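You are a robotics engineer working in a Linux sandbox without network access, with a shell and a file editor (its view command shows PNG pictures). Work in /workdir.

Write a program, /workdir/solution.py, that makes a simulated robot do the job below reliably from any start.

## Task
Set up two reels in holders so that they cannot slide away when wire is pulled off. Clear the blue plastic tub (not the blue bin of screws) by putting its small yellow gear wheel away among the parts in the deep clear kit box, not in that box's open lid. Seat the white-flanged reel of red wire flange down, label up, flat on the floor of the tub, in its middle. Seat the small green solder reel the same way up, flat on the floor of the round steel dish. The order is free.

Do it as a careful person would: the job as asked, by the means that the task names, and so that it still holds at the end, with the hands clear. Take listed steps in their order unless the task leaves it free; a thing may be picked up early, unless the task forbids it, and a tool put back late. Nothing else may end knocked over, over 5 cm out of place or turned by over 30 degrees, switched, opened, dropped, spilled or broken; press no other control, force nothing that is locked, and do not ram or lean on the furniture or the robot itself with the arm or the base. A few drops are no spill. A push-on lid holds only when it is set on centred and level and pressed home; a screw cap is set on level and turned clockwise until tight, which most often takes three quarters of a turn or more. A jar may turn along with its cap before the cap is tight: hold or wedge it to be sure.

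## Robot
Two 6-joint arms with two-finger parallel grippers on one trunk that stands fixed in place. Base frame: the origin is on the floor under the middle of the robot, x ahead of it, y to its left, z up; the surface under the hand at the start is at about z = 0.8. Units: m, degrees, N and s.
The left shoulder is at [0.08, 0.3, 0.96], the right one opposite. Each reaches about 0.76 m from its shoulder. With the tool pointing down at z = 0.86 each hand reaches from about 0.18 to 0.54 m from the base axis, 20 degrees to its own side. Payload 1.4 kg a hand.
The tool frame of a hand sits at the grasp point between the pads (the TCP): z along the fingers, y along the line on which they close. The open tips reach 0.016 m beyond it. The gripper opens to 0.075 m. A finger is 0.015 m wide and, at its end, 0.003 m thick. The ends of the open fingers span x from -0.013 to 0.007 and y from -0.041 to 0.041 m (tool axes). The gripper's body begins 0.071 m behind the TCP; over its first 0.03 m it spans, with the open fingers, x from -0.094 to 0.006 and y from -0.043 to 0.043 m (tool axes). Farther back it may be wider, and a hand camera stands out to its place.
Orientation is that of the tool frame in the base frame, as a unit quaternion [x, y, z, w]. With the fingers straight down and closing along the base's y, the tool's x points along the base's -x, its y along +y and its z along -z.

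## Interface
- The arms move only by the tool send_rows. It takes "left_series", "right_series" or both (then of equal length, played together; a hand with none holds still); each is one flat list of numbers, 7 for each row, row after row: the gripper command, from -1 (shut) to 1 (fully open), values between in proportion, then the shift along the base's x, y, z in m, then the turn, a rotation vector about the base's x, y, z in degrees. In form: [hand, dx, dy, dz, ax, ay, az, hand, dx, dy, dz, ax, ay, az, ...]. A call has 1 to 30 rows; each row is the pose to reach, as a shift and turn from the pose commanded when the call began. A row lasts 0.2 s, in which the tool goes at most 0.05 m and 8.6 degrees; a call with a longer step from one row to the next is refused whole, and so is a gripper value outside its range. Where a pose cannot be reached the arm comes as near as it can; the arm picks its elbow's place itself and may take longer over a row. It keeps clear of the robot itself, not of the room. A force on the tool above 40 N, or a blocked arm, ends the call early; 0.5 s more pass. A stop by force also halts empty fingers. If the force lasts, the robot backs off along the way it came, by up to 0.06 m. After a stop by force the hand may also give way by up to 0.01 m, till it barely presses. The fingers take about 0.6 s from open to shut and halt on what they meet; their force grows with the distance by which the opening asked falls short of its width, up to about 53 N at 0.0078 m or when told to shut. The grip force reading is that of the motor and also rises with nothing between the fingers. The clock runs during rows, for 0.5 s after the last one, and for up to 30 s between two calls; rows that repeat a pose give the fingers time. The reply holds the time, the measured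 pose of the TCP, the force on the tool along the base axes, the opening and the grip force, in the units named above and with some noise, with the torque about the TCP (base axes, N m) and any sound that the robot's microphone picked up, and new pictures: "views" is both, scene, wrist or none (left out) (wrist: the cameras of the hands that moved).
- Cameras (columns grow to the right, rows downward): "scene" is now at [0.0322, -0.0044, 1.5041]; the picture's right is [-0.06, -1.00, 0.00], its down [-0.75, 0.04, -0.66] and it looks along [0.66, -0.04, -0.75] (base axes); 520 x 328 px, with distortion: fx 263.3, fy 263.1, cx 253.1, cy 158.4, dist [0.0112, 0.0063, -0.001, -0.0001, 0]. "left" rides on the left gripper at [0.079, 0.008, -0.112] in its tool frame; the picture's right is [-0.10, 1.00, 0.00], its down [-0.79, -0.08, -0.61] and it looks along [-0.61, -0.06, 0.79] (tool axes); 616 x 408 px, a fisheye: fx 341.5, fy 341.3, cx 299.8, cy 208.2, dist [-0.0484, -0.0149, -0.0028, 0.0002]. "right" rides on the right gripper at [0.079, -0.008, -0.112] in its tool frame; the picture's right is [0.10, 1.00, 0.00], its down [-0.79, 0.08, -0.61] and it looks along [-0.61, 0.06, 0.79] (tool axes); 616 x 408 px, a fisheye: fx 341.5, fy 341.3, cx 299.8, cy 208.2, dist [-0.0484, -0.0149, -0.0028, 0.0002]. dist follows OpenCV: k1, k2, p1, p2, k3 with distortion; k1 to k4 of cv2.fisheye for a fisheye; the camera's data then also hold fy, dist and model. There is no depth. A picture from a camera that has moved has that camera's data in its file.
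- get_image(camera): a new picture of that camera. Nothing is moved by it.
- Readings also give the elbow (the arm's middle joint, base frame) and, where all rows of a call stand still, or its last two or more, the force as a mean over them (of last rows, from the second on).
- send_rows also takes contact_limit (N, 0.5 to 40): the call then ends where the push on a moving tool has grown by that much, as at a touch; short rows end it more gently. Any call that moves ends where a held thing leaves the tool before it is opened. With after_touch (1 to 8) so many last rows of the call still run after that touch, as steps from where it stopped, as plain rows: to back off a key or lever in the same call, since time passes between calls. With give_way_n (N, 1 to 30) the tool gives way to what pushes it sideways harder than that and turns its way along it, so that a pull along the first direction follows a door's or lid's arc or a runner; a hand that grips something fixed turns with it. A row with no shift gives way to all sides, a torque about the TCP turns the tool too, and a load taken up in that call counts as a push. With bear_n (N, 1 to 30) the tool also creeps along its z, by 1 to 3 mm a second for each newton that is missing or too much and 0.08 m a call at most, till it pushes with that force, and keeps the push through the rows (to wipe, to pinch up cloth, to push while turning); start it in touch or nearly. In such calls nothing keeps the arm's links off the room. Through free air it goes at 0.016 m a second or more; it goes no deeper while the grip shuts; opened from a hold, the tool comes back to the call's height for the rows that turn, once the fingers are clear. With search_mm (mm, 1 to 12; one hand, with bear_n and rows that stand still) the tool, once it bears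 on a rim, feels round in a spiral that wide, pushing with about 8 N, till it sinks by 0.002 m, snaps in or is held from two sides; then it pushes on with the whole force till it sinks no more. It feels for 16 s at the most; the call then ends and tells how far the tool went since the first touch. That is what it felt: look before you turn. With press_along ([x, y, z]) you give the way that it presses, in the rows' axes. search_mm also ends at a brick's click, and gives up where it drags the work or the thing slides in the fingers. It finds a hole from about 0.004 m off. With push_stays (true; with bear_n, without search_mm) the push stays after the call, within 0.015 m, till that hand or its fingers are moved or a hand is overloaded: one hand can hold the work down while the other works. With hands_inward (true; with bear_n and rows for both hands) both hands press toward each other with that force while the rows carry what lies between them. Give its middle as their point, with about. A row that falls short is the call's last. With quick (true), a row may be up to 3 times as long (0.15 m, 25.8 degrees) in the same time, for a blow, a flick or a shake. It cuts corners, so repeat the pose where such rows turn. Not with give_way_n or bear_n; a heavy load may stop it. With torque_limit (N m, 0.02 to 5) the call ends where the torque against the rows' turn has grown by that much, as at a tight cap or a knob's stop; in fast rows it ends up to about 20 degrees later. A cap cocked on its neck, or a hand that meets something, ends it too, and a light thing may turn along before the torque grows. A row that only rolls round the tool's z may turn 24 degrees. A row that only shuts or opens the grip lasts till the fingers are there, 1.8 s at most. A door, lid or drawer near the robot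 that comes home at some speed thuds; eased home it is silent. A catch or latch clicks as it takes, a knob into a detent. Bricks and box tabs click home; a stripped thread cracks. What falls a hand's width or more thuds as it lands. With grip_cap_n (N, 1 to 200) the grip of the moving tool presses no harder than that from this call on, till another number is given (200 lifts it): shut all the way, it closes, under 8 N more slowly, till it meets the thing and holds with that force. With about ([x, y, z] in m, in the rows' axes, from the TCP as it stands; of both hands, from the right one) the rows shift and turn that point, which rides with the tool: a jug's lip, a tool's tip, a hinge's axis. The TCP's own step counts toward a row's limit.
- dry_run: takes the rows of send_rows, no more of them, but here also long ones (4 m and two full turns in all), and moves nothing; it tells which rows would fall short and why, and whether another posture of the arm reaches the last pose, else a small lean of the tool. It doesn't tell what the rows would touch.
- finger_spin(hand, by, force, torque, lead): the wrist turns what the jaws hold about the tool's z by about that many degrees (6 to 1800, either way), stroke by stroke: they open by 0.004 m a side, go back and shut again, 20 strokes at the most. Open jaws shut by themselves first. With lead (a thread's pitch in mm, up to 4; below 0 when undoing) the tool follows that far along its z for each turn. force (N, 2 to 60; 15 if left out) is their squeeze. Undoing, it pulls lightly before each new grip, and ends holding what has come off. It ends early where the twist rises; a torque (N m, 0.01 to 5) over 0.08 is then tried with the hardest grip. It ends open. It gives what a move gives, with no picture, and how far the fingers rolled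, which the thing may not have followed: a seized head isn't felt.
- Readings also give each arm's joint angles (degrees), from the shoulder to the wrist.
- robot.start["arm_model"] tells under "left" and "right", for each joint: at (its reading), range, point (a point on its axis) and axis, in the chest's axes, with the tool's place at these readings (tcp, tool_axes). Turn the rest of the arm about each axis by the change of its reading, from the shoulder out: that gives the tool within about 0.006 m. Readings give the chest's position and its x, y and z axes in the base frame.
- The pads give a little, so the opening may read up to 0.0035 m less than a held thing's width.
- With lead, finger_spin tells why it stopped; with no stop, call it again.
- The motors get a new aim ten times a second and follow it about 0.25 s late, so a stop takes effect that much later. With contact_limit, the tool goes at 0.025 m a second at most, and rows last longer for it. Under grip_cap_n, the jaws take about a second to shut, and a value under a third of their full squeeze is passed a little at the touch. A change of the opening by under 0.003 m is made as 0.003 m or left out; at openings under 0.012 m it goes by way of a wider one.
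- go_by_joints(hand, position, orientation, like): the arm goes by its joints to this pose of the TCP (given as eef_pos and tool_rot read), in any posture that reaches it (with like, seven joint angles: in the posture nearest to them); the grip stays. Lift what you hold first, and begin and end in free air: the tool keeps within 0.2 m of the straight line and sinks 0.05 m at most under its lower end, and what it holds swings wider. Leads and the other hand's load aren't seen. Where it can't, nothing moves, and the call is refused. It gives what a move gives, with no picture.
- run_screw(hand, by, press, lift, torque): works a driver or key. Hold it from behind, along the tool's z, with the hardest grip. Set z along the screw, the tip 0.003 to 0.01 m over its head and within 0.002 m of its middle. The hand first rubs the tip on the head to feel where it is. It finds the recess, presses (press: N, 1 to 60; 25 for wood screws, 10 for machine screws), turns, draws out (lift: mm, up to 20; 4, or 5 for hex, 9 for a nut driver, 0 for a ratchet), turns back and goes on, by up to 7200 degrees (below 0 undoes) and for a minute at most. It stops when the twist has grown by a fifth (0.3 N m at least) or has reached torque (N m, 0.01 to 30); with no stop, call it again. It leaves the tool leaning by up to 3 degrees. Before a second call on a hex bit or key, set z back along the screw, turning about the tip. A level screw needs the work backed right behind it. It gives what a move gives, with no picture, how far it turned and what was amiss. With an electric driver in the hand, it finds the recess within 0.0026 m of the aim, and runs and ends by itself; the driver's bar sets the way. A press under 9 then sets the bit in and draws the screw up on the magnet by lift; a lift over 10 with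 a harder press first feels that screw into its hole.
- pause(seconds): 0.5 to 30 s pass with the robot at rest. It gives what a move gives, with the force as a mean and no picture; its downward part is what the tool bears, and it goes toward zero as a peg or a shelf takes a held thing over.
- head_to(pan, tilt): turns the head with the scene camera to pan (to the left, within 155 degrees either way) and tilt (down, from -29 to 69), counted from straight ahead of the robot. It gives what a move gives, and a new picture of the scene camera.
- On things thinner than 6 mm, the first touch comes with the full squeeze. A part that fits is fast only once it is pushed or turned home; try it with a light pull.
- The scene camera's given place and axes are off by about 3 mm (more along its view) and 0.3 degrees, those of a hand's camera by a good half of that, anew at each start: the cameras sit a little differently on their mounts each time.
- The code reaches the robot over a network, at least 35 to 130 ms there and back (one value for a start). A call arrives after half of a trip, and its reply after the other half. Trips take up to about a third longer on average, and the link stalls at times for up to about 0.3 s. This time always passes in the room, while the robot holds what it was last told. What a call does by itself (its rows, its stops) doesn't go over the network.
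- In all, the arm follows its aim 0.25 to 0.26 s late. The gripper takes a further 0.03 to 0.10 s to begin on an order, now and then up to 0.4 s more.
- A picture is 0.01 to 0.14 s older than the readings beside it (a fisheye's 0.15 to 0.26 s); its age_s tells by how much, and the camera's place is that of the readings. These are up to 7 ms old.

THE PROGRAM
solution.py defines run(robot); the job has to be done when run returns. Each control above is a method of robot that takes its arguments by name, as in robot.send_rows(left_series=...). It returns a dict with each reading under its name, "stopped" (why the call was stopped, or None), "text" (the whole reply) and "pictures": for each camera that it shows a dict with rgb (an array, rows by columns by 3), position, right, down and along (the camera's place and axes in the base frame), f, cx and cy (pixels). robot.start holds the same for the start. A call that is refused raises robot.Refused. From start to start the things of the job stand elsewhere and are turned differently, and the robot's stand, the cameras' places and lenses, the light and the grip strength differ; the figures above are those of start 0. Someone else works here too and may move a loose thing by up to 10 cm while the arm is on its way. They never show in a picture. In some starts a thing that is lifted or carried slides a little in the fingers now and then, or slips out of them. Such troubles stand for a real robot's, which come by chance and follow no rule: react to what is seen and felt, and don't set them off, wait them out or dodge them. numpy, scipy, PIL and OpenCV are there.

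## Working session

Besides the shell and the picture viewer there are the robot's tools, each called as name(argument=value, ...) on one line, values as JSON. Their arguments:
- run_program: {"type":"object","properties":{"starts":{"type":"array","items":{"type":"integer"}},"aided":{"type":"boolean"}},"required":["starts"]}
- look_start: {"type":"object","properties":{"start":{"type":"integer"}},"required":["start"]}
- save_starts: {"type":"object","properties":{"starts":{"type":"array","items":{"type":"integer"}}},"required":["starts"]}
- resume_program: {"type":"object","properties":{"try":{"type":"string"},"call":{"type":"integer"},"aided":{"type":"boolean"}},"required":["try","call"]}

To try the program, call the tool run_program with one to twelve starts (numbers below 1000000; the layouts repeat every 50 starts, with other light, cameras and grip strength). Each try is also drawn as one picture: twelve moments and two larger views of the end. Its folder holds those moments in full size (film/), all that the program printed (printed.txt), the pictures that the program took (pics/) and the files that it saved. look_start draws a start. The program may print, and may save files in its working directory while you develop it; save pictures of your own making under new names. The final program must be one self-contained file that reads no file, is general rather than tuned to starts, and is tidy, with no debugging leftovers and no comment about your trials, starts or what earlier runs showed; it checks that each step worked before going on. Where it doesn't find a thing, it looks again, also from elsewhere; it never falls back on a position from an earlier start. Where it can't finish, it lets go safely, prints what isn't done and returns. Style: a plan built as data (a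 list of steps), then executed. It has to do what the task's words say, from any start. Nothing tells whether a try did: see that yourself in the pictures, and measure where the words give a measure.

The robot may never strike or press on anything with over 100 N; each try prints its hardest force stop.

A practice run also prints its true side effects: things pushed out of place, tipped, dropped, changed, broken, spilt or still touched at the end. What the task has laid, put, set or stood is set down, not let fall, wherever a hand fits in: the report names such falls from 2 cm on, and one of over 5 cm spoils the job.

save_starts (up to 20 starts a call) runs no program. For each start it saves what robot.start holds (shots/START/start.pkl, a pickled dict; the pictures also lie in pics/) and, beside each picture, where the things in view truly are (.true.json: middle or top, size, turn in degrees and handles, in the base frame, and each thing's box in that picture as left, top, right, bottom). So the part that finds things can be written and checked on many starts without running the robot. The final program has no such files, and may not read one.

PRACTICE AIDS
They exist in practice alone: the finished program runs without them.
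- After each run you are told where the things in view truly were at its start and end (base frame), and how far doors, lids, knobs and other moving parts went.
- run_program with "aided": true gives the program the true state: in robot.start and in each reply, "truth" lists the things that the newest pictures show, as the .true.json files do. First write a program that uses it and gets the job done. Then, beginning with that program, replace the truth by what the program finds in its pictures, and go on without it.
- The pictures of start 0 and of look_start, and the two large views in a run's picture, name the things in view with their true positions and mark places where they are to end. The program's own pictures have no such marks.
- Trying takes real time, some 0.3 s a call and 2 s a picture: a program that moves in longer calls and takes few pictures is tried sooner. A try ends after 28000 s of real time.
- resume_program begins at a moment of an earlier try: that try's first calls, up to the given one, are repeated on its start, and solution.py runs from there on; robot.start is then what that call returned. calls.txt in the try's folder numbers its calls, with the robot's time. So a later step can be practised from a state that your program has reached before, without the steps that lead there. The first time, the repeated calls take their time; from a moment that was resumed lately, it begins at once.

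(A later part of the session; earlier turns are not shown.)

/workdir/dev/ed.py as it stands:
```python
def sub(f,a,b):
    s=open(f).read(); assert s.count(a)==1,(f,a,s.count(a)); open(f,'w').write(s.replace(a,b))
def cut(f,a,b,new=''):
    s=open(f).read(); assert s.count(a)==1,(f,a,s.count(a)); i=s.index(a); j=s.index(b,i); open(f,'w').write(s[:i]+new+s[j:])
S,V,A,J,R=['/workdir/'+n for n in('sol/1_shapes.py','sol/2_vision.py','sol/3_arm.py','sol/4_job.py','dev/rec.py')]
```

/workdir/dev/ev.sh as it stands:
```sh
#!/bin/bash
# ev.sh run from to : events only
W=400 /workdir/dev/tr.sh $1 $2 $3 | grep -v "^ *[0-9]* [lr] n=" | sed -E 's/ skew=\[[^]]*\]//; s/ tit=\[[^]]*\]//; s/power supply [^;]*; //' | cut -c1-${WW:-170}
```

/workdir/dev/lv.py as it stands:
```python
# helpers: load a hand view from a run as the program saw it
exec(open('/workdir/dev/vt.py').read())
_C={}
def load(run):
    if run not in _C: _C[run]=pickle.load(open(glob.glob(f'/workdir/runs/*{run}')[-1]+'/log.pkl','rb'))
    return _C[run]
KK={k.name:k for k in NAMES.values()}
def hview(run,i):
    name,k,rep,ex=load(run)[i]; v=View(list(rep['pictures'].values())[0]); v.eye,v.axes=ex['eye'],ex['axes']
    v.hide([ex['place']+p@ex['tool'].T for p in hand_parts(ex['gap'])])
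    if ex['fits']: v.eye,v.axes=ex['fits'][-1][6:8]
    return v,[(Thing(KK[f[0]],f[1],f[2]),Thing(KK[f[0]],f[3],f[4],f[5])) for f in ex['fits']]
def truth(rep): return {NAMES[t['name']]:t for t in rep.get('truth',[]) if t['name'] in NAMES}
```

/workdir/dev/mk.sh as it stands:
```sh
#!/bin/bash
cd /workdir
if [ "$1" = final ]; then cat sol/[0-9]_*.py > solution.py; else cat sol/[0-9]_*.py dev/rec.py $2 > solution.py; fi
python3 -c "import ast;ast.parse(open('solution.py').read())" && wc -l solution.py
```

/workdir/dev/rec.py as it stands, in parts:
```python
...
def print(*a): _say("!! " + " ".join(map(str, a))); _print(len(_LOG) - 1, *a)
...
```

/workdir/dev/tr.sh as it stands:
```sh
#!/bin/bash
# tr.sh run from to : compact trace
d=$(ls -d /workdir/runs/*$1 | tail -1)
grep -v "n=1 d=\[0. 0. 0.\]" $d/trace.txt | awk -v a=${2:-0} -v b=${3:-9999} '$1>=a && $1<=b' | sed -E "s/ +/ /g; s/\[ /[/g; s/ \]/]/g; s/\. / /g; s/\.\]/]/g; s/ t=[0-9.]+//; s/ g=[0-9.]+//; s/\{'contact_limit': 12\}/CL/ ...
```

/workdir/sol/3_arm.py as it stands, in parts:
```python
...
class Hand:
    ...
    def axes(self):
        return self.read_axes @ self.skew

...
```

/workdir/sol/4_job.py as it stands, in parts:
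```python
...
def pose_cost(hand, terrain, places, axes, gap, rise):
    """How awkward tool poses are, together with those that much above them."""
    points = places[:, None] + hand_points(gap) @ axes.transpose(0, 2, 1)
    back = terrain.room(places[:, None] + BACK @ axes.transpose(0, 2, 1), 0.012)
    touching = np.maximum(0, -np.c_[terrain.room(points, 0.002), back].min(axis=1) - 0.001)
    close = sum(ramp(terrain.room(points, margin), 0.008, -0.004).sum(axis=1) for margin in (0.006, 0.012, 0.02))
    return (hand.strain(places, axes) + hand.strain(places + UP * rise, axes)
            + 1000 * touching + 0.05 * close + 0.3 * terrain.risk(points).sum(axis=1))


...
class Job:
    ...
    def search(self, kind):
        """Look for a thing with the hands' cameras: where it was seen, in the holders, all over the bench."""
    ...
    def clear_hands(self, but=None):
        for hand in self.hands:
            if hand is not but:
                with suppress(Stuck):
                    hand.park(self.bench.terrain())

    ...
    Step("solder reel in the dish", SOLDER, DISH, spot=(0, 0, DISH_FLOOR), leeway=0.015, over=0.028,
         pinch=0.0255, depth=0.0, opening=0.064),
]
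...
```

run_program(starts=[13,14], aided=true)

```text
start 13: the program ran to its end; ended at 223 s after 202 calls; force stops 0; side effects: solder reel tipped; wire reel red tipped; picture: runs/018_start13/film.png
truly, at the start (base frame, m): gear wheel middle [0.53, -0.03, 0.809], turned -180.0 degrees; deep kit box middle [0.764, -0.035, 0.827], turned 157.0 degrees; wire reel middle [0.404, -0.079, 0.822], turned 78.0 degrees; plastic cell tub middle [0.53, -0.03, 0.818], turned -180.0 degrees; dish top [0.479, 0.251, 0.814], turned 4.0 degrees; marker pen middle [0.38, -0.36, 0.809], turned -100.0 degrees; steel parts dish middle [0.479, 0.251, 0.815], turned 4.0 degrees; output button middle [0.571, -0.329, 0.829], slid to -0.0 (shut 0.0, open 0.003); supply power button middle [0.59, -0.296, 0.829], slid to -0.0 (shut 0.0, open 0.003); bench power supply middle [0.611, -0.37, 0.864], turned -120.0 degrees; masking tape middle [0.45, -0.52, 0.812], turned -180.0 degrees; cross screwdriver middle [0.608, 0.435, 0.815], turned -87.0 degrees; hex key middle [0.657, 0.505, 0.802], turned -100.0 degrees; wire offcut middle [0.501, -0.642, 0.802], turned -150.0 degrees; deep kit box catch middle [0.651, -0.034, 0.854], turned to 90.0 degrees (shut 0.0, open 90.0); propeller nut middle [0.751, 0.19, 0.879], turned -180.0 degrees
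truly, at the end (base frame, m): gear wheel middle [0.53, -0.03, 0.809], turned -180.0 degrees; deep kit box middle [0.764, -0.035, 0.827], turned 157.0 degrees; wire reel middle [0.467, -0.193, 0.834], turned -152.0 degrees; plastic cell tub middle [0.53, -0.03, 0.818], turned -180.0 degrees; solder reel middle [0.407, 0.102, 0.825], turned 154.0 degrees; dish top [0.479, 0.251, 0.814], turned 4.0 degrees; marker pen middle [0.38, -0.36, 0.809], turned -100.0 degrees; masking tape middle [0.45, -0.52, 0.812], turned -180.0 degrees; voltage knob middle [0.533, -0.377, 0.884], turned to 0.0 degrees (shut 0.0, open 270.0); steel parts dish middle [0.479, 0.251, 0.815], turned 4.0 degrees; output button middle [0.571, -0.329, 0.829], slid to -0.0 (shut 0.0, open 0.003); bench power supply middle [0.611, -0.37, 0.864], turned -120.0 degrees; supply power button middle [0.59, -0.296, 0.829], slid to -0.0 (shut 0.0, open 0.003); cross screwdriver middle [0.608, 0.435, 0.815], turned -87.0 degrees
truly, parts that move: output button slides from 0 (shut) to 3 (open) mm: -0 at the start, -0 to -0 on the way, -0 at the end; supply power button slides from 0 (shut) to 3 (open) mm: -0 at the start, -0 to -0 on the way, -0 at the end; deep kit box catch turns from 0 (shut) to 90 (open) degrees: 90 at the start, 90 to 90 on the way, 90 at the end; voltage knob turns from 0 (shut) to 270 (open) degrees: 0 at the start, 0 to 0 on the way, 0 at the end; deep kit box catch turns from 0 (shut) to 90 (open) degrees: 90 at the start, 90 to 90 on the way, 90 at the end; deep kit box catch turns from 0 (shut) to 90 (open) degrees: 90 at the start, 90 to 90 on the way, 90 at the end; thumb stick turns from -25 (shut) to 25 (open) degrees: -0 at the start, -0 to -0 on the way, -0 at the end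; servo horn turns from -90 (shut) to 90 (open) degrees: -0 at the start, -0 to -0 on the way, -0 at the end
75 XX no hand can get at the wire reel
183 XX the fingers don't go down around the solder reel

start 14: the program ran to its end; ended at 174 s after 151 calls; force stops 0; side effects: solder reel tipped; picture: runs/018_start14/film.png
truly, at the start (base frame, m): gear wheel middle [0.48, -0.08, 0.809], turned -180.0 degrees; deep kit box middle [0.714, -0.085, 0.827], turned 157.0 degrees; wire reel middle [0.319, -0.217, 0.822], turned -146.0 degrees; plastic cell tub middle [0.48, -0.08, 0.818], turned -180.0 degrees; solder reel middle [0.331, 0.168, 0.813], turned -146.0 degrees; dish top [0.531, 0.182, 0.814], turned -117.0 degrees; marker pen middle [0.33, -0.41, 0.809], turned -100.0 degrees; voltage knob middle [0.483, -0.427, 0.884], turned to 0.0 degrees (shut 0.0, open 270.0); output button middle [0.521, -0.379, 0.829], slid to -0.0 (shut 0.0, open 0.003); supply power button middle [0.54, -0.346, 0.829], slid to -0.0 (shut 0.0, open 0.003); steel parts dish middle [0.531, 0.182, 0.815], turned -117.0 degrees; cross screwdriver middle [0.558, 0.385, 0.815], turned -87.0 degrees; bench power supply middle [0.561, -0.42, 0.864], turned -120.0 degrees; hex key middle [0.607, 0.455, 0.802], turned -100.0 degrees; masking tape middle [0.4, -0.57, 0.812], turned -180.0 degrees; deep kit box catch middle [0.601, -0.084, 0.854], turned to 90.0 degrees (shut 0.0, open 90.0)
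truly, at the end (base frame, m): gear wheel middle [0.48, -0.08, 0.809], turned -180.0 degrees; deep kit box middle [0.714, -0.085, 0.827], turned 157.0 degrees; wire reel middle [0.327, -0.197, 0.822], turned -148.0 degrees; plastic cell tub middle [0.48, -0.08, 0.818], turned -180.0 degrees; solder reel middle [0.393, 0.044, 0.813], turned 169.0 degrees; dish top [0.531, 0.182, 0.814], turned -117.0 degrees; marker pen middle [0.33, -0.41, 0.809], turned -100.0 degrees; voltage knob middle [0.483, -0.427, 0.884], turned to 0.0 degrees (shut 0.0, open 270.0); masking tape middle [0.4, -0.57, 0.812], turned -180.0 degrees; output button middle [0.521, -0.379, 0.829], slid to -0.0 (shut 0.0, open 0.003); bench power supply middle [0.561, -0.42, 0.864], turned -120.0 degrees; supply power button middle [0.54, -0.346, 0.829], slid to -0.0 (shut 0.0, open 0.003); cross screwdriver middle [0.558, 0.385, 0.815], turned -87.0 degrees; wire offcut middle [0.382, -0.715, 0.802], turned -80.0 degrees; wire offcut middle [0.451, -0.692, 0.802], turned -150.0 degrees; hex key middle [0.607, 0.455, 0.802], turned -100.0 degrees
truly, parts that move: voltage knob turns from 0 (shut) to 270 (open) degrees: 0 at the start, 0 to 0 on the way, 0 at the end; output button slides from 0 (shut) to 3 (open) mm: -0 at the start, -0 to -0 on the way, -0 at the end; supply power button slides from 0 (shut) to 3 (open) mm: -0 at the start, -0 to -0 on the way, -0 at the end; deep kit box catch turns from 0 (shut) to 90 (open) degrees: 90 at the start, 90 to 90 on the way, 90 at the end; drone motor turns from 0 (shut) to 360 (open) degrees: -0 at the start, -0 to -0 on the way, -0 at the end; deep kit box catch turns from 0 (shut) to 90 (open) degrees: 90 at the start, 90 to 90 on the way, 90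 at the end; deep kit box catch turns from 0 (shut) to 90 (open) degrees: 90 at the start, 90 to 90 on the way, 90 at the end; thumb stick turns from -25 (shut) to 25 (open) degrees: -0 at the start, -0 to -0 on the way, -0 at the end
36 XX the wire reel slipped out of the fingers
139 XX the solder reel slipped out of the fingers
```

```bash
cd /workdir && dev/ev.sh 018_start13 66 76 | cut -c1-120; dev/ev.sh 018_start13 150 183 | cut -c1-120;  W=150 dev/tr.sh 018_start13 173 181; echo; W=200 dev/tr.sh 018_start14 27 37 | grep -v "n=1 "; W=200 dev/tr.sh 018_start14 120 140 | grep -v "n=1 "; python3 dev/v.py 018_start13 2 0.8 172 183
```

```text
 73 see wire reel s=0.98/0.64 at=[484 -209.4 826.6] moved=[-0.9 0.5 -3.5] lean=87.4
 75 INSPECT mid=[472.8 -189.9 827.6] up=[-49.7 86.7 4.5]
 75 XX flip [0.4 -0.1 0.8]
 75 == approach
 75 best_grasp left cost=1625.9 head=60 tilt=92 roll=-88
 75 best_grasp right cost=75.5 head=61 tilt=81 roll=-82
 75 !! XX no hand can get at the wire reel
152 see solder reel s=0.72/0.78 at=[409.3 120.5 827.6] moved=[-19.5 7.1 -4.1] lean=89.5
154 INSPECT mid=[403.9 108.5 827.7] up=[-40.9 -91.3 0.9]
154 XX flip [0.4 -0.1 0.8]
154 == approach
154 best_grasp left cost=9.3 head=-111 tilt=31 roll=-176
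154 best_grasp right cost=900.7 head=-54 tilt=91 roll=90
159 see solder reel s=0.89/0.66 at=[398.2 91.4 825.9] moved=[-0.3 -5.1 -2] lean=90.7
159 best_grasp left cost=11.3 head=-113 tilt=31 roll=-178
159 == straddle
168 see solder reel s=0.79/0.54 at=[400.3 90.4 826.5] moved=[2.1 -0.9 0.6] lean=89.3
173 see solder reel s=0.86/0.55 at=[400.2 90.7 826.8] moved=[-0.1 0.2 0.3] lean=88.8
183 see solder reel s=0.77/0.63 at=[403.8 91 826.6] moved=[3.6 0.3 -0.2] lean=88.6
183 !! XX the fingers don't go down around the solder reel
173 see solder reel s=0.86/0.55 at=[400.2 90.7 826.8] moved=[-0.1 0.2 0.3] lean=88.8 skew=[0 -2 -0] tit=[-17.1 -1.2 23.1]
174 l n=1 d=[0.4 -0.1 -6] w=[-0.2 -0.1 0.1] err=[3.7 -0.2 5.1] at=[412.9 112.2 855] F=[5.9 -0.7 -0.3] gap=64.4 
175 l n=1 d=[-2.1 0.1 -6.1] w=[0 0.8 -0] err=[1 -1 3.2] at=[411.8 111.3 852.1] F=[0.5 0.1 2] gap=64.4 
176 l n=1 d=[-1.3 0.6 -6.1] w=[0.1 0.6 0.1] err=[-0.3 -0 -0.6] at=[410.2 111.9 845.4] F=[-3 0.9 1.6] gap=64.4 
177 l n=1 d=[0.1 0.1 -10] w=[0.2 0 -0.1] err=[-0.2 -0.9 2.3] at=[410.1 111.1 837.7] F=[-0.1 -0.3 3.2] gap=64.4 
178 l n=1 d=[0.4 0.6 -9.3] w=[0.1 0.1 -0] err=[0.2 0.3 8.8] at=[410.7 112 837.2] F=[-2.4 0.3 6.4] gap=64.4 
179 l n=1 d=[-0.1 0.1 -6] w=[0.2 0 -0.1] err=[-3.2 -2.5 2.5] at=[407.4 109.6 833.7] F=[-0.8 -1.6 6.7] gap=64.4 
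180 l n=1 d=[2 1.5 -5.4] w=[0.3 -0.7 -0] err=[-2.3 -3.2 4.7] at=[407.1 107.9 833] F=[-1.3 -0.5 7.7] gap=64.4 
181 l n=1 d=[-0.5 0.1 8] w=[0 0 0] err=[0.4 -0.1 -7.8] at=[407 107.9 833.2] F=[-2.3 -0.6 4.6] gap=64.4 

 28 held s=0.90 top=[-3.7 0.5 -1.7] up=[-44.6 0.9 -36] foot=[321.2 -214.2 818.1] lean=1.2
 28 == carry
 28 best_release right cost=1.4 head=-88 tilt=29 roll=-177
 36 !! XX the wire reel slipped out of the fingers
 37 r n=13 d=[-63.3 -205.9 81.4] w=[0.4 44.1 -36.2] err=[61.9 202.5 -83.6] at=[321.9 -217.5 936.4] F=[0.7 1.1 -0.1] gap=0.0 stopped in row 1 (right hand): the held thing left the tool; the commanded p
120 see solder reel s=0.76/0.58 at=[374.9 41.7 830.2] moved=[4.2 -0.4 -0.5] lean=89.5 skew=[-2.7 -3.3 2.2] tit=[-20.3 -3 24]
121 l n=2 d=[3.9 0.1 0] w=[0.2 0.2 0.1] err=[-3.3 0.4 -2.7] at=[385.8 61.1 858.8] F=[-4.6 0.6 1.6] gap=64.4 
122 l n=2 d=[3.3 -0.4 2.7] w=[0.1 -0.2 0] err=[-0.6 -1.2 -0.6] at=[388.5 59.5 860.9] F=[-5.6 1.7 0.4] gap=64.4 
124 see solder reel s=0.79/0.56 at=[375.2 41.8 830.6] moved=[0.3 0.1 0.4] lean=89.0 skew=[-2.7 -3.3 2.2] tit=[-19.1 -0 23.3]
130 see solder reel s=0.86/0.65 at=[378.5 40.2 831] moved=[3.3 -1.6 0.4] lean=89.8 skew=[-2.7 -3.3 2.2] tit=[-2.9 -3.6 -1.5]
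130 == pick
131 l n=3 d=[0 0 0] w=[0 0 0] err=[1.1 -0.1 -0.5] at=[390.1 61 831] F=[-1.7 -0.9 1.2] gap=50.4 
137 held s=0.93 top=[-1.6 -0.4 -0.8] up=[-49.1 2 -29.4] foot=[376.4 41.9 839.3] lean=89.9
137 == carry
137 best_release left cost=0.9 head=-0 tilt=51 roll=2
139 !! XX the solder reel slipped out of the fingersTraceback (most recent call last):
  File "/workdir/dev/v.py", line 7, in <module>
    name,k,rep,ex=L[i]; c,p=list(rep['pictures'].items())[0]; v=View(p); best={}
                            ~~~~~~~~~~~~~~~~~~~~~~~~~~~~~^^^
IndexError: list index out of range
```

View /workdir/tmp/m.png

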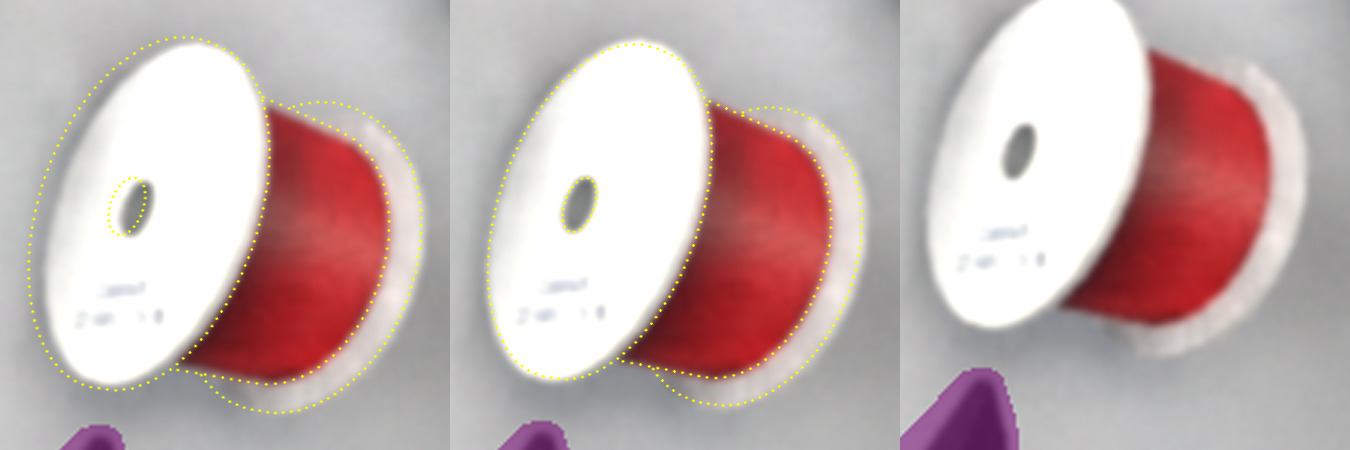

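```bash
cd /workdir && cat > tmp/a.py <<'E'
exec(open('/workdir/dev/lv.py').read())
L=load('018_start14')
for h,a,b in (('right',28,38),('left',134,142)):
    print([(i,L[i][2][h+'_grip_force'],round(L[i][2][h+'_finger_gap']*1000,1),round(L[i][2][h+'_eef_pos'][2]*1000)) for i in range(a,b) if h+'_grip_force' in L[i][2]])
E
python3 tmp/a.py; W=260 dev/tr.sh 018_start14 138 140
```

```text
[(29, 1.1, 69.2, 864), (30, 56.0, 67.9, 876), (31, 56.1, 67.9, 886), (32, 55.8, 67.9, 895), (33, 56.1, 67.9, 904), (34, 55.7, 67.9, 914), (35, 56.5, 67.9, 924), (36, 43.2, 0.0, 939), (37, 43.4, 0.0, 936)]
[(134, 55.9, 50.4, 834), (135, 55.8, 50.4, 839), (136, 56.4, 50.4, 840), (138, 1.0, 52.1, 847), (139, 38.8, 0.0, 852), (140, 39.2, 0.0, 852), (141, 39.0, 0.0, 856)]
138 l n=1 d=[0 0 6] w=[0 0 0] err=[-1.2 0.2 1.6] at=[388.4 62.9 847.1] F=[0.6 -2.3 -3.5] gap=52.1 
139 l n=1 d=[0.7 -0.1 10] w=[0 -0.1 0] err=[-1 -0.3 -5.6] at=[388.1 62.5 851.5] F=[0.3 -0.6 -2.1] gap=0.0 stopped in row 1 (left hand): the held thing left the tool; the commanded pose is now the measured one 
139 !! XX the solder reel slipped out of the fingers
140 l n=1 d=[0 0 6] w=[0 0 0] err=[-2.5 0.7 -5.4] at=[385.6 63.2 852.1] F=[1.8 0.4 -3.1] gap=0.0 
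```

```bash
cd /workdir && cat > dev/slides.py <<'E'
import sys,re,glob,numpy as np
np.set_printoptions(precision=1,suppress=True)
for d in sorted(sum([glob.glob(f'/workdir/runs/{p}*') for p in sys.argv[1:]],[])):
    try: T=open(d+'/trace.txt').read().split('\n')
    except: continue
    last=None; out=[]; hold=False
    for l in T:
        if '== pick' in l: last=None; hold=True
        if '== let_go' in l or 'slipped' in l:
            hold=False
            if 'slipped' in l: out.append('SLIP@'+l.split()[0])
        m=re.search(r'held s=\S+ top=\[([^\]]*)\] up=\[([^\]]*)\]',l)
        if m:
            v=np.array((m[1]+' '+m[2]).split(),float)
            if last is not None and abs(v-last).max()>2: out.append(f'slide@{l.split()[0]} {v-last}')
            last=v
        m=re.search(r' g=(\S+)',l)
        if m and hold and float(m[1])<20: out.append(f'g={m[1]}@{l.split()[0]}')
    if out: print(d.split('/')[-1],'; '.join(out))
E
python3 dev/slides.py 01
```

```text
010_start9 slide@43 [ 2.2  0.5 -1.7  4.3  1.1 -1.4]; slide@123 [-2.1  1.8  0.5 -8.2  4.   3.6]
011_start9 slide@43 [ 3.9 -0.8 -1.9 11.  -0.8 -4.8]
012_start10 slide@40 [ 3.6 -0.6 -1.7 10.2 -0.5 -4.2]
012_start11 slide@41 [ 1.3  1.  -0.9  1.9  3.3 -0.5]; slide@53 [ 1.4  0.5 -0.8  3.3  2.4 -0.4]; slide@56 [-1.7 -1.2  0.3 -6.4 -4.6  1.1]
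012_start4 slide@43 [ 4.5  0.2 -3.  10.7  0.4 -2.9]; g=0.0@180; SLIP@181
012_start6 slide@53 [ 2.3  1.8 -1.   5.7  1.8 -0.2]; slide@56 [-1.7 -1.3  0.1 -5.6  1.5  0.4]
012_start7 slide@57 [ 2.8  0.5 -2.7  6.1  0.4 -0.2]
012_start8 slide@47 [ 1.  -0.6 -1.1  0.6 -2.2 -0.1]; slide@52 [ 2.1 -0.2 -2.   3.6 -0.2 -0.2]
013_start4 slide@39 [ 1.5  0.5  1.1  2.1 -0.2 -2. ]; SLIP@127
015_start5 slide@39 [ 0.4 -0.5  6.4 -5.5 -0.3  6.3]
016_start5 slide@44 [-0.3 -0.3  5.8 -5.   0.   5.8]
017_start14 slide@36 [ 2.3 -0.2 -3.6  3.  -2.  -3.6]
017_start5 slide@49 [ 1.   0.  -3.4  1.6 -0.5 -1.8]; slide@229 [-0.7 -0.3  5.  -3.8 -0.5  4.4]
018_start14 g=1.1@29; SLIP@36; g=1.0@138; SLIP@139
```

```bash
cd /workdir && cat > tmp/e.py <<'E'
exec(open('dev/ed.py').read())
sub(J,"BACK @ axes.transpose(0, 2, 1), 0.012)","BACK @ axes.transpose(0, 2, 1), 0.03)")
sub(J,'''        for hand in self.hands:
            if hand is not but:
                with suppress''','''        for hand in 2 * self.hands:     # a hand that is stopped on its way gets a second go
            if hand is not but:
                with suppress''')
sub(J,"pinch=0.0255, depth=0.0,","pinch=0.0255, depth=-0.002,")
E
python3 tmp/e.py; dev/mk.sh dev; mkdir -p tmp/sol_019; cp sol/* tmp/sol_019/
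```

```text
1586 solution.py
```

run_program(starts=[4,14,13,15,16,17], aided=true)

```text
start 4: the program ran to its end; ended at 239 s after 246 calls; force stops 0; side effects: none; picture: runs/019_start4/film.png
truly, at the start (base frame, m): gear wheel middle [0.48, -0.13, 0.809], turned -180.0 degrees; deep kit box middle [0.714, -0.135, 0.827], turned 157.0 degrees; wire reel middle [0.402, -0.387, 0.822], turned -175.0 degrees; plastic cell tub middle [0.48, -0.13, 0.818], turned -180.0 degrees; solder reel middle [0.454, 0.205, 0.813], turned 87.0 degrees; dish top [0.404, 0.063, 0.814], turned 72.0 degrees; cross screwdriver middle [0.558, 0.335, 0.815], turned -87.0 degrees; supply power button middle [0.54, -0.396, 0.829], slid to -0.0 (shut 0.0, open 0.003); output button middle [0.521, -0.429, 0.829], slid to -0.0 (shut 0.0, open 0.003); marker pen middle [0.33, -0.46, 0.809], turned -100.0 degrees; voltage knob middle [0.483, -0.477, 0.884], turned to 0.0 degrees (shut 0.0, open 270.0); hex key middle [0.607, 0.405, 0.802], turned -100.0 degrees; steel parts dish middle [0.404, 0.063, 0.815], turned 72.0 degrees; bench power supply middle [0.561, -0.47, 0.864], turned -120.0 degrees; deep kit box catch middle [0.601, -0.134, 0.854], turned to 90.0 degrees (shut 0.0, open 90.0); servo plug middle [0.616, -0.138, 0.857], turned 167.0 degrees
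truly, at the end (base frame, m): gear wheel middle [0.68, -0.145, 0.843], turned 178.0 degrees; deep kit box middle [0.714, -0.135, 0.827], turned 157.0 degrees; wire reel middle [0.476, -0.125, 0.826], turned -145.0 degrees; plastic cell tub middle [0.48, -0.124, 0.818], turned 180.0 degrees; solder reel middle [0.404, 0.063, 0.827], turned 71.0 degrees; dish top [0.404, 0.063, 0.814], turned 72.0 degrees; marker pen middle [0.33, -0.46, 0.809], turned -100.0 degrees; voltage knob middle [0.483, -0.477, 0.884], turned to 0.0 degrees (shut 0.0, open 270.0); masking tape middle [0.4, -0.62, 0.812], turned -180.0 degrees; output button middle [0.521, -0.429, 0.829], slid to -0.0 (shut 0.0, open 0.003); supply power button middle [0.54, -0.396, 0.829], slid to -0.0 (shut 0.0, open 0.003); bench power supply middle [0.561, -0.47, 0.864], turned -120.0 degrees; cross screwdriver middle [0.558, 0.335, 0.815], turned -87.0 degrees; hex key middle [0.607, 0.405, 0.802], turned -100.0 degrees; wire offcut middle [0.382, -0.765, 0.802], turned -80.0 degrees; wire offcut middle [0.451, -0.742, 0.802], turned -150.0 degrees
truly, parts that move: supply power button slides from 0 (shut) to 3 (open) mm: -0 at the start, -0 to -0 on the way, -0 at the end; output button slides from 0 (shut) to 3 (open) mm: -0 at the start, -0 to -0 on the way, -0 at the end; voltage knob turns from 0 (shut) to 270 (open) degrees: 0 at the start, 0 to 0 on the way, 0 at the end; deep kit box catch turns from 0 (shut) to 90 (open) degrees: 90 at the start, 90 to 90 on the way, 90 at the end; deep kit box catch turns from 0 (shut) to 90 (open) degrees: 90 at the start, 90 to 90 on the way, 90 at the end; deep kit box catch turns from 0 (shut) to 90 (open) degrees: 90 at the start, 90 to 90 on the way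, 90 at the end; thumb stick turns from -25 (shut) to 25 (open) degrees: -0 at the start, -0 to -0 on the way, -0 at the end; servo horn turns from -90 (shut) to 90 (open) degrees: -0 at the start, -0 to -0 on the way, -0 at the end
107 wire reel in the tub, try 1: the wire reel slipped out of the fingers
246 all done

start 14: the program ran to its end; ended at 468 s after 471 calls; force stops 0; side effects: none; picture: runs/019_start14/film.png
truly, at the start (base frame, m): gear wheel middle [0.48, -0.08, 0.809], turned -180.0 degrees; deep kit box middle [0.714, -0.085, 0.827], turned 157.0 degrees; wire reel middle [0.319, -0.217, 0.822], turned -146.0 degrees; plastic cell tub middle [0.48, -0.08, 0.818], turned -180.0 degrees; solder reel middle [0.331, 0.168, 0.813], turned -146.0 degrees; dish top [0.531, 0.182, 0.814], turned -117.0 degrees; marker pen middle [0.33, -0.41, 0.809], turned -100.0 degrees; voltage knob middle [0.483, -0.427, 0.884], turned to 0.0 degrees (shut 0.0, open 270.0); output button middle [0.521, -0.379, 0.829], slid to -0.0 (shut 0.0, open 0.003); supply power button middle [0.54, -0.346, 0.829], slid to -0.0 (shut 0.0, open 0.003); steel parts dish middle [0.531, 0.182, 0.815], turned -117.0 degrees; cross screwdriver middle [0.558, 0.385, 0.815], turned -87.0 degrees; bench power supply middle [0.561, -0.42, 0.864], turned -120.0 degrees; hex key middle [0.607, 0.455, 0.802], turned -100.0 degrees; masking tape middle [0.4, -0.57, 0.812], turned -180.0 degrees; deep kit box catch middle [0.601, -0.084, 0.854], turned to 90.0 degrees (shut 0.0, open 90.0)
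truly, at the end (base frame, m): gear wheel middle [0.681, -0.096, 0.843], turned -174.0 degrees; deep kit box middle [0.714, -0.085, 0.827], turned 157.0 degrees; wire reel middle [0.475, -0.075, 0.826], turned -134.0 degrees; plastic cell tub middle [0.478, -0.074, 0.818], turned 180.0 degrees; solder reel middle [0.504, 0.186, 0.827], turned -109.0 degrees; dish top [0.531, 0.182, 0.814], turned -117.0 degrees; marker pen middle [0.33, -0.41, 0.809], turned -100.0 degrees; voltage knob middle [0.483, -0.427, 0.884], turned to 0.0 degrees (shut 0.0, open 270.0); masking tape middle [0.4, -0.57, 0.812], turned -180.0 degrees; output button middle [0.521, -0.379, 0.829], slid to -0.0 (shut 0.0, open 0.003); bench power supply middle [0.561, -0.42, 0.864], turned -120.0 degrees; supply power button middle [0.54, -0.346, 0.829], slid to -0.0 (shut 0.0, open 0.003); cross screwdriver middle [0.558, 0.385, 0.815], turned -87.0 degrees; wire offcut middle [0.382, -0.715, 0.802], turned -80.0 degrees; wire offcut middle [0.451, -0.692, 0.802], turned -150.0 degrees; hex key middle [0.607, 0.455, 0.802], turned -100.0 degrees
truly, parts that move: voltage knob turns from 0 (shut) to 270 (open) degrees: 0 at the start, 0 to 0 on the way, 0 at the end; output button slides from 0 (shut) to 3 (open) mm: -0 at the start, -0 to -0 on the way, -0 at the end; supply power button slides from 0 (shut) to 3 (open) mm: -0 at the start, -0 to -0 on the way, -0 at the end; deep kit box catch turns from 0 (shut) to 90 (open) degrees: 90 at the start, 90 to 90 on the way, 90 at the end; deep kit box catch turns from 0 (shut) to 90 (open) degrees: 90 at the start, 90 to 90 on the way, 90 at the end; deep kit box catch turns from 0 (shut) to 90 (open) degrees: 90 at the start, 90 to 90 on the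 way, 90 at the end; thumb stick turns from -25 (shut) to 25 (open) degrees: -0 at the start, -0 to -0 on the way, -0 at the end; servo horn turns from -90 (shut) to 90 (open) degrees: -0 at the start, -0 to -0 on the way, -0 at the end
204 solder reel in the dish, try 1: the solder reel didn't come to rest in its place
279 solder reel in the dish, try 2: the solder reel didn't come to rest in its place
358 solder reel in the dish, try 3: the solder reel didn't come to rest in its place
381 solder reel in the dish, try 4: the solder reel didn't come to rest in its place
463 solder reel in the dish, try 5: the solder reel didn't come to rest in its place
471 not done: solder reel in the dish (the solder reel didn't come to rest in its place)

start 13: the program ran to its end; ended at 226 s after 233 calls; force stops 0; side effects: none; picture: runs/019_start13/film.png
truly, at the start (base frame, m): gear wheel middle [0.53, -0.03, 0.809], turned -180.0 degrees; deep kit box middle [0.764, -0.035, 0.827], turned 157.0 degrees; wire reel middle [0.404, -0.079, 0.822], turned 78.0 degrees; plastic cell tub middle [0.53, -0.03, 0.818], turned -180.0 degrees; dish top [0.479, 0.251, 0.814], turned 4.0 degrees; marker pen middle [0.38, -0.36, 0.809], turned -100.0 degrees; steel parts dish middle [0.479, 0.251, 0.815], turned 4.0 degrees; output button middle [0.571, -0.329, 0.829], slid to -0.0 (shut 0.0, open 0.003); supply power button middle [0.59, -0.296, 0.829], slid to -0.0 (shut 0.0, open 0.003); bench power supply middle [0.611, -0.37, 0.864], turned -120.0 degrees; masking tape middle [0.45, -0.52, 0.812], turned -180.0 degrees; cross screwdriver middle [0.608, 0.435, 0.815], turned -87.0 degrees; hex key middle [0.657, 0.505, 0.802], turned -100.0 degrees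; wire offcut middle [0.501, -0.642, 0.802], turned -150.0 degrees; deep kit box catch middle [0.651, -0.034, 0.854], turned to 90.0 degrees (shut 0.0, open 90.0); propeller nut middle [0.751, 0.19, 0.879], turned -180.0 degrees
truly, at the end (base frame, m): gear wheel middle [0.73, -0.046, 0.843], turned -174.0 degrees; deep kit box middle [0.764, -0.035, 0.827], turned 157.0 degrees; wire reel middle [0.531, -0.025, 0.826], turned 84.0 degrees; plastic cell tub middle [0.532, -0.025, 0.818], turned 180.0 degrees; solder reel middle [0.478, 0.252, 0.827], turned -110.0 degrees; dish top [0.479, 0.251, 0.814], turned 4.0 degrees; marker pen middle [0.38, -0.36, 0.809], turned -100.0 degrees; masking tape middle [0.45, -0.52, 0.812], turned -180.0 degrees; voltage knob middle [0.533, -0.377, 0.884], turned to 0.0 degrees (shut 0.0, open 270.0); steel parts dish middle [0.479, 0.251, 0.815], turned 4.0 degrees; wire offcut middle [0.432, -0.665, 0.802], turned -80.0 degrees; output button middle [0.571, -0.329, 0.829], slid to -0.0 (shut 0.0, open 0.003); bench power supply middle [0.611, -0.37, 0.864], turned -120.0 degrees; supply power button middle [0.59, -0.296, 0.829], slid to -0.0 (shut 0.0, open 0.003); cross screwdriver middle [0.608, 0.435, 0.815], turned -87.0 degrees; hex key middle [0.657, 0.505, 0.802], turned -100.0 degrees
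truly, parts that move: output button slides from 0 (shut) to 3 (open) mm: -0 at the start, -0 to -0 on the way, -0 at the end; supply power button slides from 0 (shut) to 3 (open) mm: -0 at the start, -0 to -0 on the way, -0 at the end; deep kit box catch turns from 0 (shut) to 90 (open) degrees: 90 at the start, 90 to 90 on the way, 90 at the end; voltage knob turns from 0 (shut) to 270 (open) degrees: 0 at the start, 0 to 0 on the way, 0 at the end; deep kit box catch turns from 0 (shut) to 90 (open) degrees: 90 at the start, 90 to 90 on the way, 90 at the end; deep kit box catch turns from 0 (shut) to 90 (open) degrees: 90 at the start, 90 to 90 on the way, 90 at the end; thumb stick turns from -25 (shut) to 25 (open) degrees: -0 at the start, -0 to -0 on the way, 0 at the end; servo horn turns from -90 (shut) to 90 (open) degrees: -0 at the start, -0 to -0 on the way, 0 at the end
233 all done

start 15: the program ran to its end; ended at 282 s after 286 calls; force stops 0; side effects: none; picture: runs/019_start15/film.png
truly, at the start (base frame, m): gear wheel middle [0.48, -0.08, 0.809], turned -180.0 degrees; deep kit box middle [0.714, -0.085, 0.827], turned 157.0 degrees; wire reel middle [0.354, -0.133, 0.822], turned 124.0 degrees; plastic cell tub middle [0.48, -0.08, 0.818], turned -180.0 degrees; solder reel middle [0.357, 0.251, 0.813], turned 107.0 degrees; dish top [0.482, 0.075, 0.814], turned 43.0 degrees; marker pen middle [0.33, -0.41, 0.809], turned -100.0 degrees; voltage knob middle [0.483, -0.427, 0.884], turned to 0.0 degrees (shut 0.0, open 270.0); output button middle [0.521, -0.379, 0.829], slid to -0.0 (shut 0.0, open 0.003); supply power button middle [0.54, -0.346, 0.829], slid to -0.0 (shut 0.0, open 0.003); cross screwdriver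 middle [0.558, 0.385, 0.815], turned -87.0 degrees; bench power supply middle [0.561, -0.42, 0.864], turned -120.0 degrees; steel parts dish middle [0.482, 0.075, 0.815], turned 43.0 degrees; hex key middle [0.607, 0.455, 0.802], turned -100.0 degrees; masking tape middle [0.4, -0.57, 0.812], turned -180.0 degrees; deep kit box catch middle [0.601, -0.084, 0.854], turned to 90.0 degrees (shut 0.0, open 90.0)
truly, at the end (base frame, m): gear wheel middle [0.682, -0.095, 0.843], turned -173.0 degrees; deep kit box middle [0.714, -0.085, 0.827], turned 157.0 degrees; wire reel middle [0.478, -0.079, 0.826], turned 113.0 degrees; plastic cell tub middle [0.48, -0.076, 0.818], turned 180.0 degrees; solder reel middle [0.479, 0.077, 0.827], turned 84.0 degrees; dish top [0.482, 0.075, 0.814], turned 43.0 degrees; marker pen middle [0.33, -0.41, 0.809], turned -100.0 degrees; voltage knob middle [0.483, -0.427, 0.884], turned to 0.0 degrees (shut 0.0, open 270.0); masking tape middle [0.4, -0.57, 0.812], turned -180.0 degrees; output button middle [0.521, -0.379, 0.829], slid to -0.0 (shut 0.0, open 0.003); bench power supply middle [0.561, -0.42, 0.864], turned -120.0 degrees; supply power button middle [0.54, -0.346, 0.829], slid to -0.0 (shut 0.0, open 0.003); cross screwdriver middle [0.558, 0.385, 0.815], turned -87.0 degrees; wire offcut middle [0.382, -0.715, 0.802], turned -80.0 degrees; hex key middle [0.607, 0.455, 0.802], turned -100.0 degrees; wire offcut middle [0.451, -0.692, 0.802], turned -150.0 degrees
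truly, parts that move: voltage knob turns from 0 (shut) to 270 (open) degrees: 0 at the start, 0 to 0 on the way, 0 at the end; output button slides from 0 (shut) to 3 (open) mm: -0 at the start, -0 to -0 on the way, -0 at the end; supply power button slides from 0 (shut) to 3 (open) mm: -0 at the start, -0 to -0 on the way, -0 at the end; deep kit box catch turns from 0 (shut) to 90 (open) degrees: 90 at the start, 90 to 90 on the way, 90 at the end; deep kit box catch turns from 0 (shut) to 90 (open) degrees: 90 at the start, 90 to 90 on the way, 90 at the end; deep kit box catch turns from 0 (shut) to 90 (open) degrees: 90 at the start, 90 to 90 on the way, 90 at the end; thumb stick turns from -25 (shut) to 25 (open) degrees: -0 at the start, -0 to -0 on the way, -0 at the end; servo horn turns from -90 (shut) to 90 (open) degrees: -0 at the start, -0 to -0 on the way, -0 at the end
101 wire reel in the tub, try 1: the wire reel slipped out of the fingers
148 wire reel in the tub, try 2: the wire reel slipped out of the fingers
286 all done

start 16: the program ran to its end; ended at 210 s after 202 calls; force stops 0; side effects: none; picture: runs/019_start16/film.png
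truly, at the start (base frame, m): gear wheel middle [0.53, -0.13, 0.809], turned -180.0 degrees; deep kit box middle [0.764, -0.135, 0.827], turned 157.0 degrees; wire reel middle [0.4, -0.178, 0.822], turned 79.0 degrees; plastic cell tub middle [0.53, -0.13, 0.818], turned -180.0 degrees; solder reel middle [0.352, 0.114, 0.813], turned 0.0 degrees; dish top [0.597, 0.145, 0.814], turned -174.0 degrees; marker pen middle [0.38, -0.46, 0.809], turned -100.0 degrees; supply power button middle [0.59, -0.396, 0.829], slid to -0.0 (shut 0.0, open 0.003); output button middle [0.571, -0.429, 0.829], slid to -0.0 (shut 0.0, open 0.003); voltage knob middle [0.533, -0.477, 0.884], turned to 0.0 degrees (shut 0.0, open 270.0); cross screwdriver middle [0.608, 0.335, 0.815], turned -87.0 degrees; steel parts dish middle [0.597, 0.145, 0.815], turned -174.0 degrees; hex key middle [0.657, 0.405, 0.802], turned -100.0 degrees; bench power supply middle [0.611, -0.47, 0.864], turned -120.0 degrees; deep kit box catch middle [0.651, -0.134, 0.854], turned to 90.0 degrees (shut 0.0, open 90.0); servo plug middle [0.666, -0.138, 0.857], turned 167.0 degrees
truly, at the end (base frame, m): gear wheel middle [0.725, -0.147, 0.843], turned 171.0 degrees; deep kit box middle [0.764, -0.135, 0.827], turned 157.0 degrees; wire reel middle [0.527, -0.126, 0.826], turned 89.0 degrees; plastic cell tub middle [0.53, -0.124, 0.818], turned 179.0 degrees; solder reel middle [0.598, 0.146, 0.827], turned 12.0 degrees; dish top [0.597, 0.145, 0.814], turned -174.0 degrees; marker pen middle [0.38, -0.46, 0.809], turned -100.0 degrees; voltage knob middle [0.533, -0.477, 0.884], turned to 0.0 degrees (shut 0.0, open 270.0); masking tape middle [0.45, -0.62, 0.812], turned -180.0 degrees; output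 button middle [0.571, -0.429, 0.829], slid to -0.0 (shut 0.0, open 0.003); supply power button middle [0.59, -0.396, 0.829], slid to -0.0 (shut 0.0, open 0.003); bench power supply middle [0.611, -0.47, 0.864], turned -120.0 degrees; cross screwdriver middle [0.608, 0.335, 0.815], turned -87.0 degrees; wire offcut middle [0.432, -0.765, 0.802], turned -80.0 degrees; hex key middle [0.657, 0.405, 0.802], turned -100.0 degrees
truly, parts that move: supply power button slides from 0 (shut) to 3 (open) mm: -0 at the start, -0 to -0 on the way, -0 at the end; output button slides from 0 (shut) to 3 (open) mm: -0 at the start, -0 to -0 on the way, -0 at the end; voltage knob turns from 0 (shut) to 270 (open) degrees: 0 at the start, 0 to 0 on the way, 0 at the end; deep kit box catch turns from 0 (shut) to 90 (open) degrees: 90 at the start, 90 to 90 on the way, 90 at the end; deep kit box catch turns from 0 (shut) to 90 (open) degrees: 90 at the start, 90 to 90 on the way, 90 at the end; deep kit box catch turns from 0 (shut) to 90 (open) degrees: 90 at the start, 90 to 90 on the way, 90 at the end; thumb stick turns from -25 (shut) to 25 (open) degrees: -0 at the start, -0 to -0 on the way, -0 at the end; servo horn turns from -90 (shut) to 90 (open) degrees: -0 at the start, -0 to -0 on the way, -0 at the end
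202 all done

start 17: the program ran to its end; ended at 190 s after 190 calls; force stops 0; side effects: none; picture: runs/019_start17/film.png
truly, at the start (base frame, m): gear wheel middle [0.48, -0.08, 0.809], turned -180.0 degrees; deep kit box middle [0.714, -0.085, 0.827], turned 157.0 degrees; wire reel middle [0.336, -0.168, 0.822], turned -149.0 degrees; plastic cell tub middle [0.48, -0.08, 0.818], turned -180.0 degrees; solder reel middle [0.479, 0.283, 0.813], turned 10.0 degrees; dish top [0.473, 0.09, 0.814], turned 103.0 degrees; marker pen middle [0.33, -0.41, 0.809], turned -100.0 degrees; voltage knob middle [0.483, -0.427, 0.884], turned to 0.0 degrees (shut 0.0, open 270.0); output button middle [0.521, -0.379, 0.829], slid to -0.0 (shut 0.0, open 0.003); supply power button middle [0.54, -0.346, 0.829], slid to -0.0 (shut 0.0, open 0.003); cross screwdriver middle [0.558, 0.385, 0.815], turned -87.0 degrees; bench power supply middle [0.561, -0.42, 0.864], turned -120.0 degrees; steel parts dish middle [0.473, 0.09, 0.815], turned 103.0 degrees; hex key middle [0.607, 0.455, 0.802], turned -100.0 degrees; masking tape middle [0.4, -0.57, 0.812], turned -180.0 degrees; deep kit box catch middle [0.601, -0.084, 0.854], turned to 90.0 degrees (shut 0.0, open 90.0)
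truly, at the end (base frame, m): gear wheel middle [0.679, -0.094, 0.843], turned 177.0 degrees; deep kit box middle [0.714, -0.085, 0.827], turned 157.0 degrees; wire reel middle [0.476, -0.075, 0.826], turned -147.0 degrees; plastic cell tub middle [0.479, -0.074, 0.818], turned 180.0 degrees; solder reel middle [0.471, 0.09, 0.827], turned -24.0 degrees; dish top [0.473, 0.09, 0.814], turned 103.0 degrees; marker pen middle [0.33, -0.41, 0.809], turned -100.0 degrees; voltage knob middle [0.483, -0.427, 0.884], turned to 0.0 degrees (shut 0.0, open 270.0); masking tape middle [0.4, -0.57, 0.812], turned -180.0 degrees; output button middle [0.521, -0.379, 0.829], slid to -0.0 (shut 0.0, open 0.003); bench power supply middle [0.561, -0.42, 0.864], turned -120.0 degrees; supply power button middle [0.54, -0.346, 0.829], slid to -0.0 (shut 0.0, open 0.003); cross screwdriver middle [0.558, 0.385, 0.815], turned -87.0 degrees; wire offcut middle [0.382, -0.715, 0.802], turned -80.0 degrees; hex key middle [0.607, 0.455, 0.802], turned -100.0 degrees; wire offcut middle [0.451, -0.692, 0.802], turned -150.0 degrees
truly, parts that move: voltage knob turns from 0 (shut) to 270 (open) degrees: 0 at the start, 0 to 0 on the way, 0 at the end; output button slides from 0 (shut) to 3 (open) mm: -0 at the start, -0 to -0 on the way, -0 at the end; supply power button slides from 0 (shut) to 3 (open) mm: -0 at the start, -0 to -0 on the way, -0 at the end; deep kit box catch turns from 0 (shut) to 90 (open) degrees: 90 at the start, 90 to 90 on the way, 90 at the end; deep kit box catch turns from 0 (shut) to 90 (open) degrees: 90 at the start, 90 to 90 on the way, 90 at the end; deep kit box catch turns from 0 (shut) to 90 (open) degrees: 90 at the start, 90 to 90 on the way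, 90 at the end; thumb stick turns from -25 (shut) to 25 (open) degrees: -0 at the start, -0 to -0 on the way, -0 at the end; servo horn turns from -90 (shut) to 90 (open) degrees: -0 at the start, -0 to -0 on the way, -0 at the end
190 all done
```

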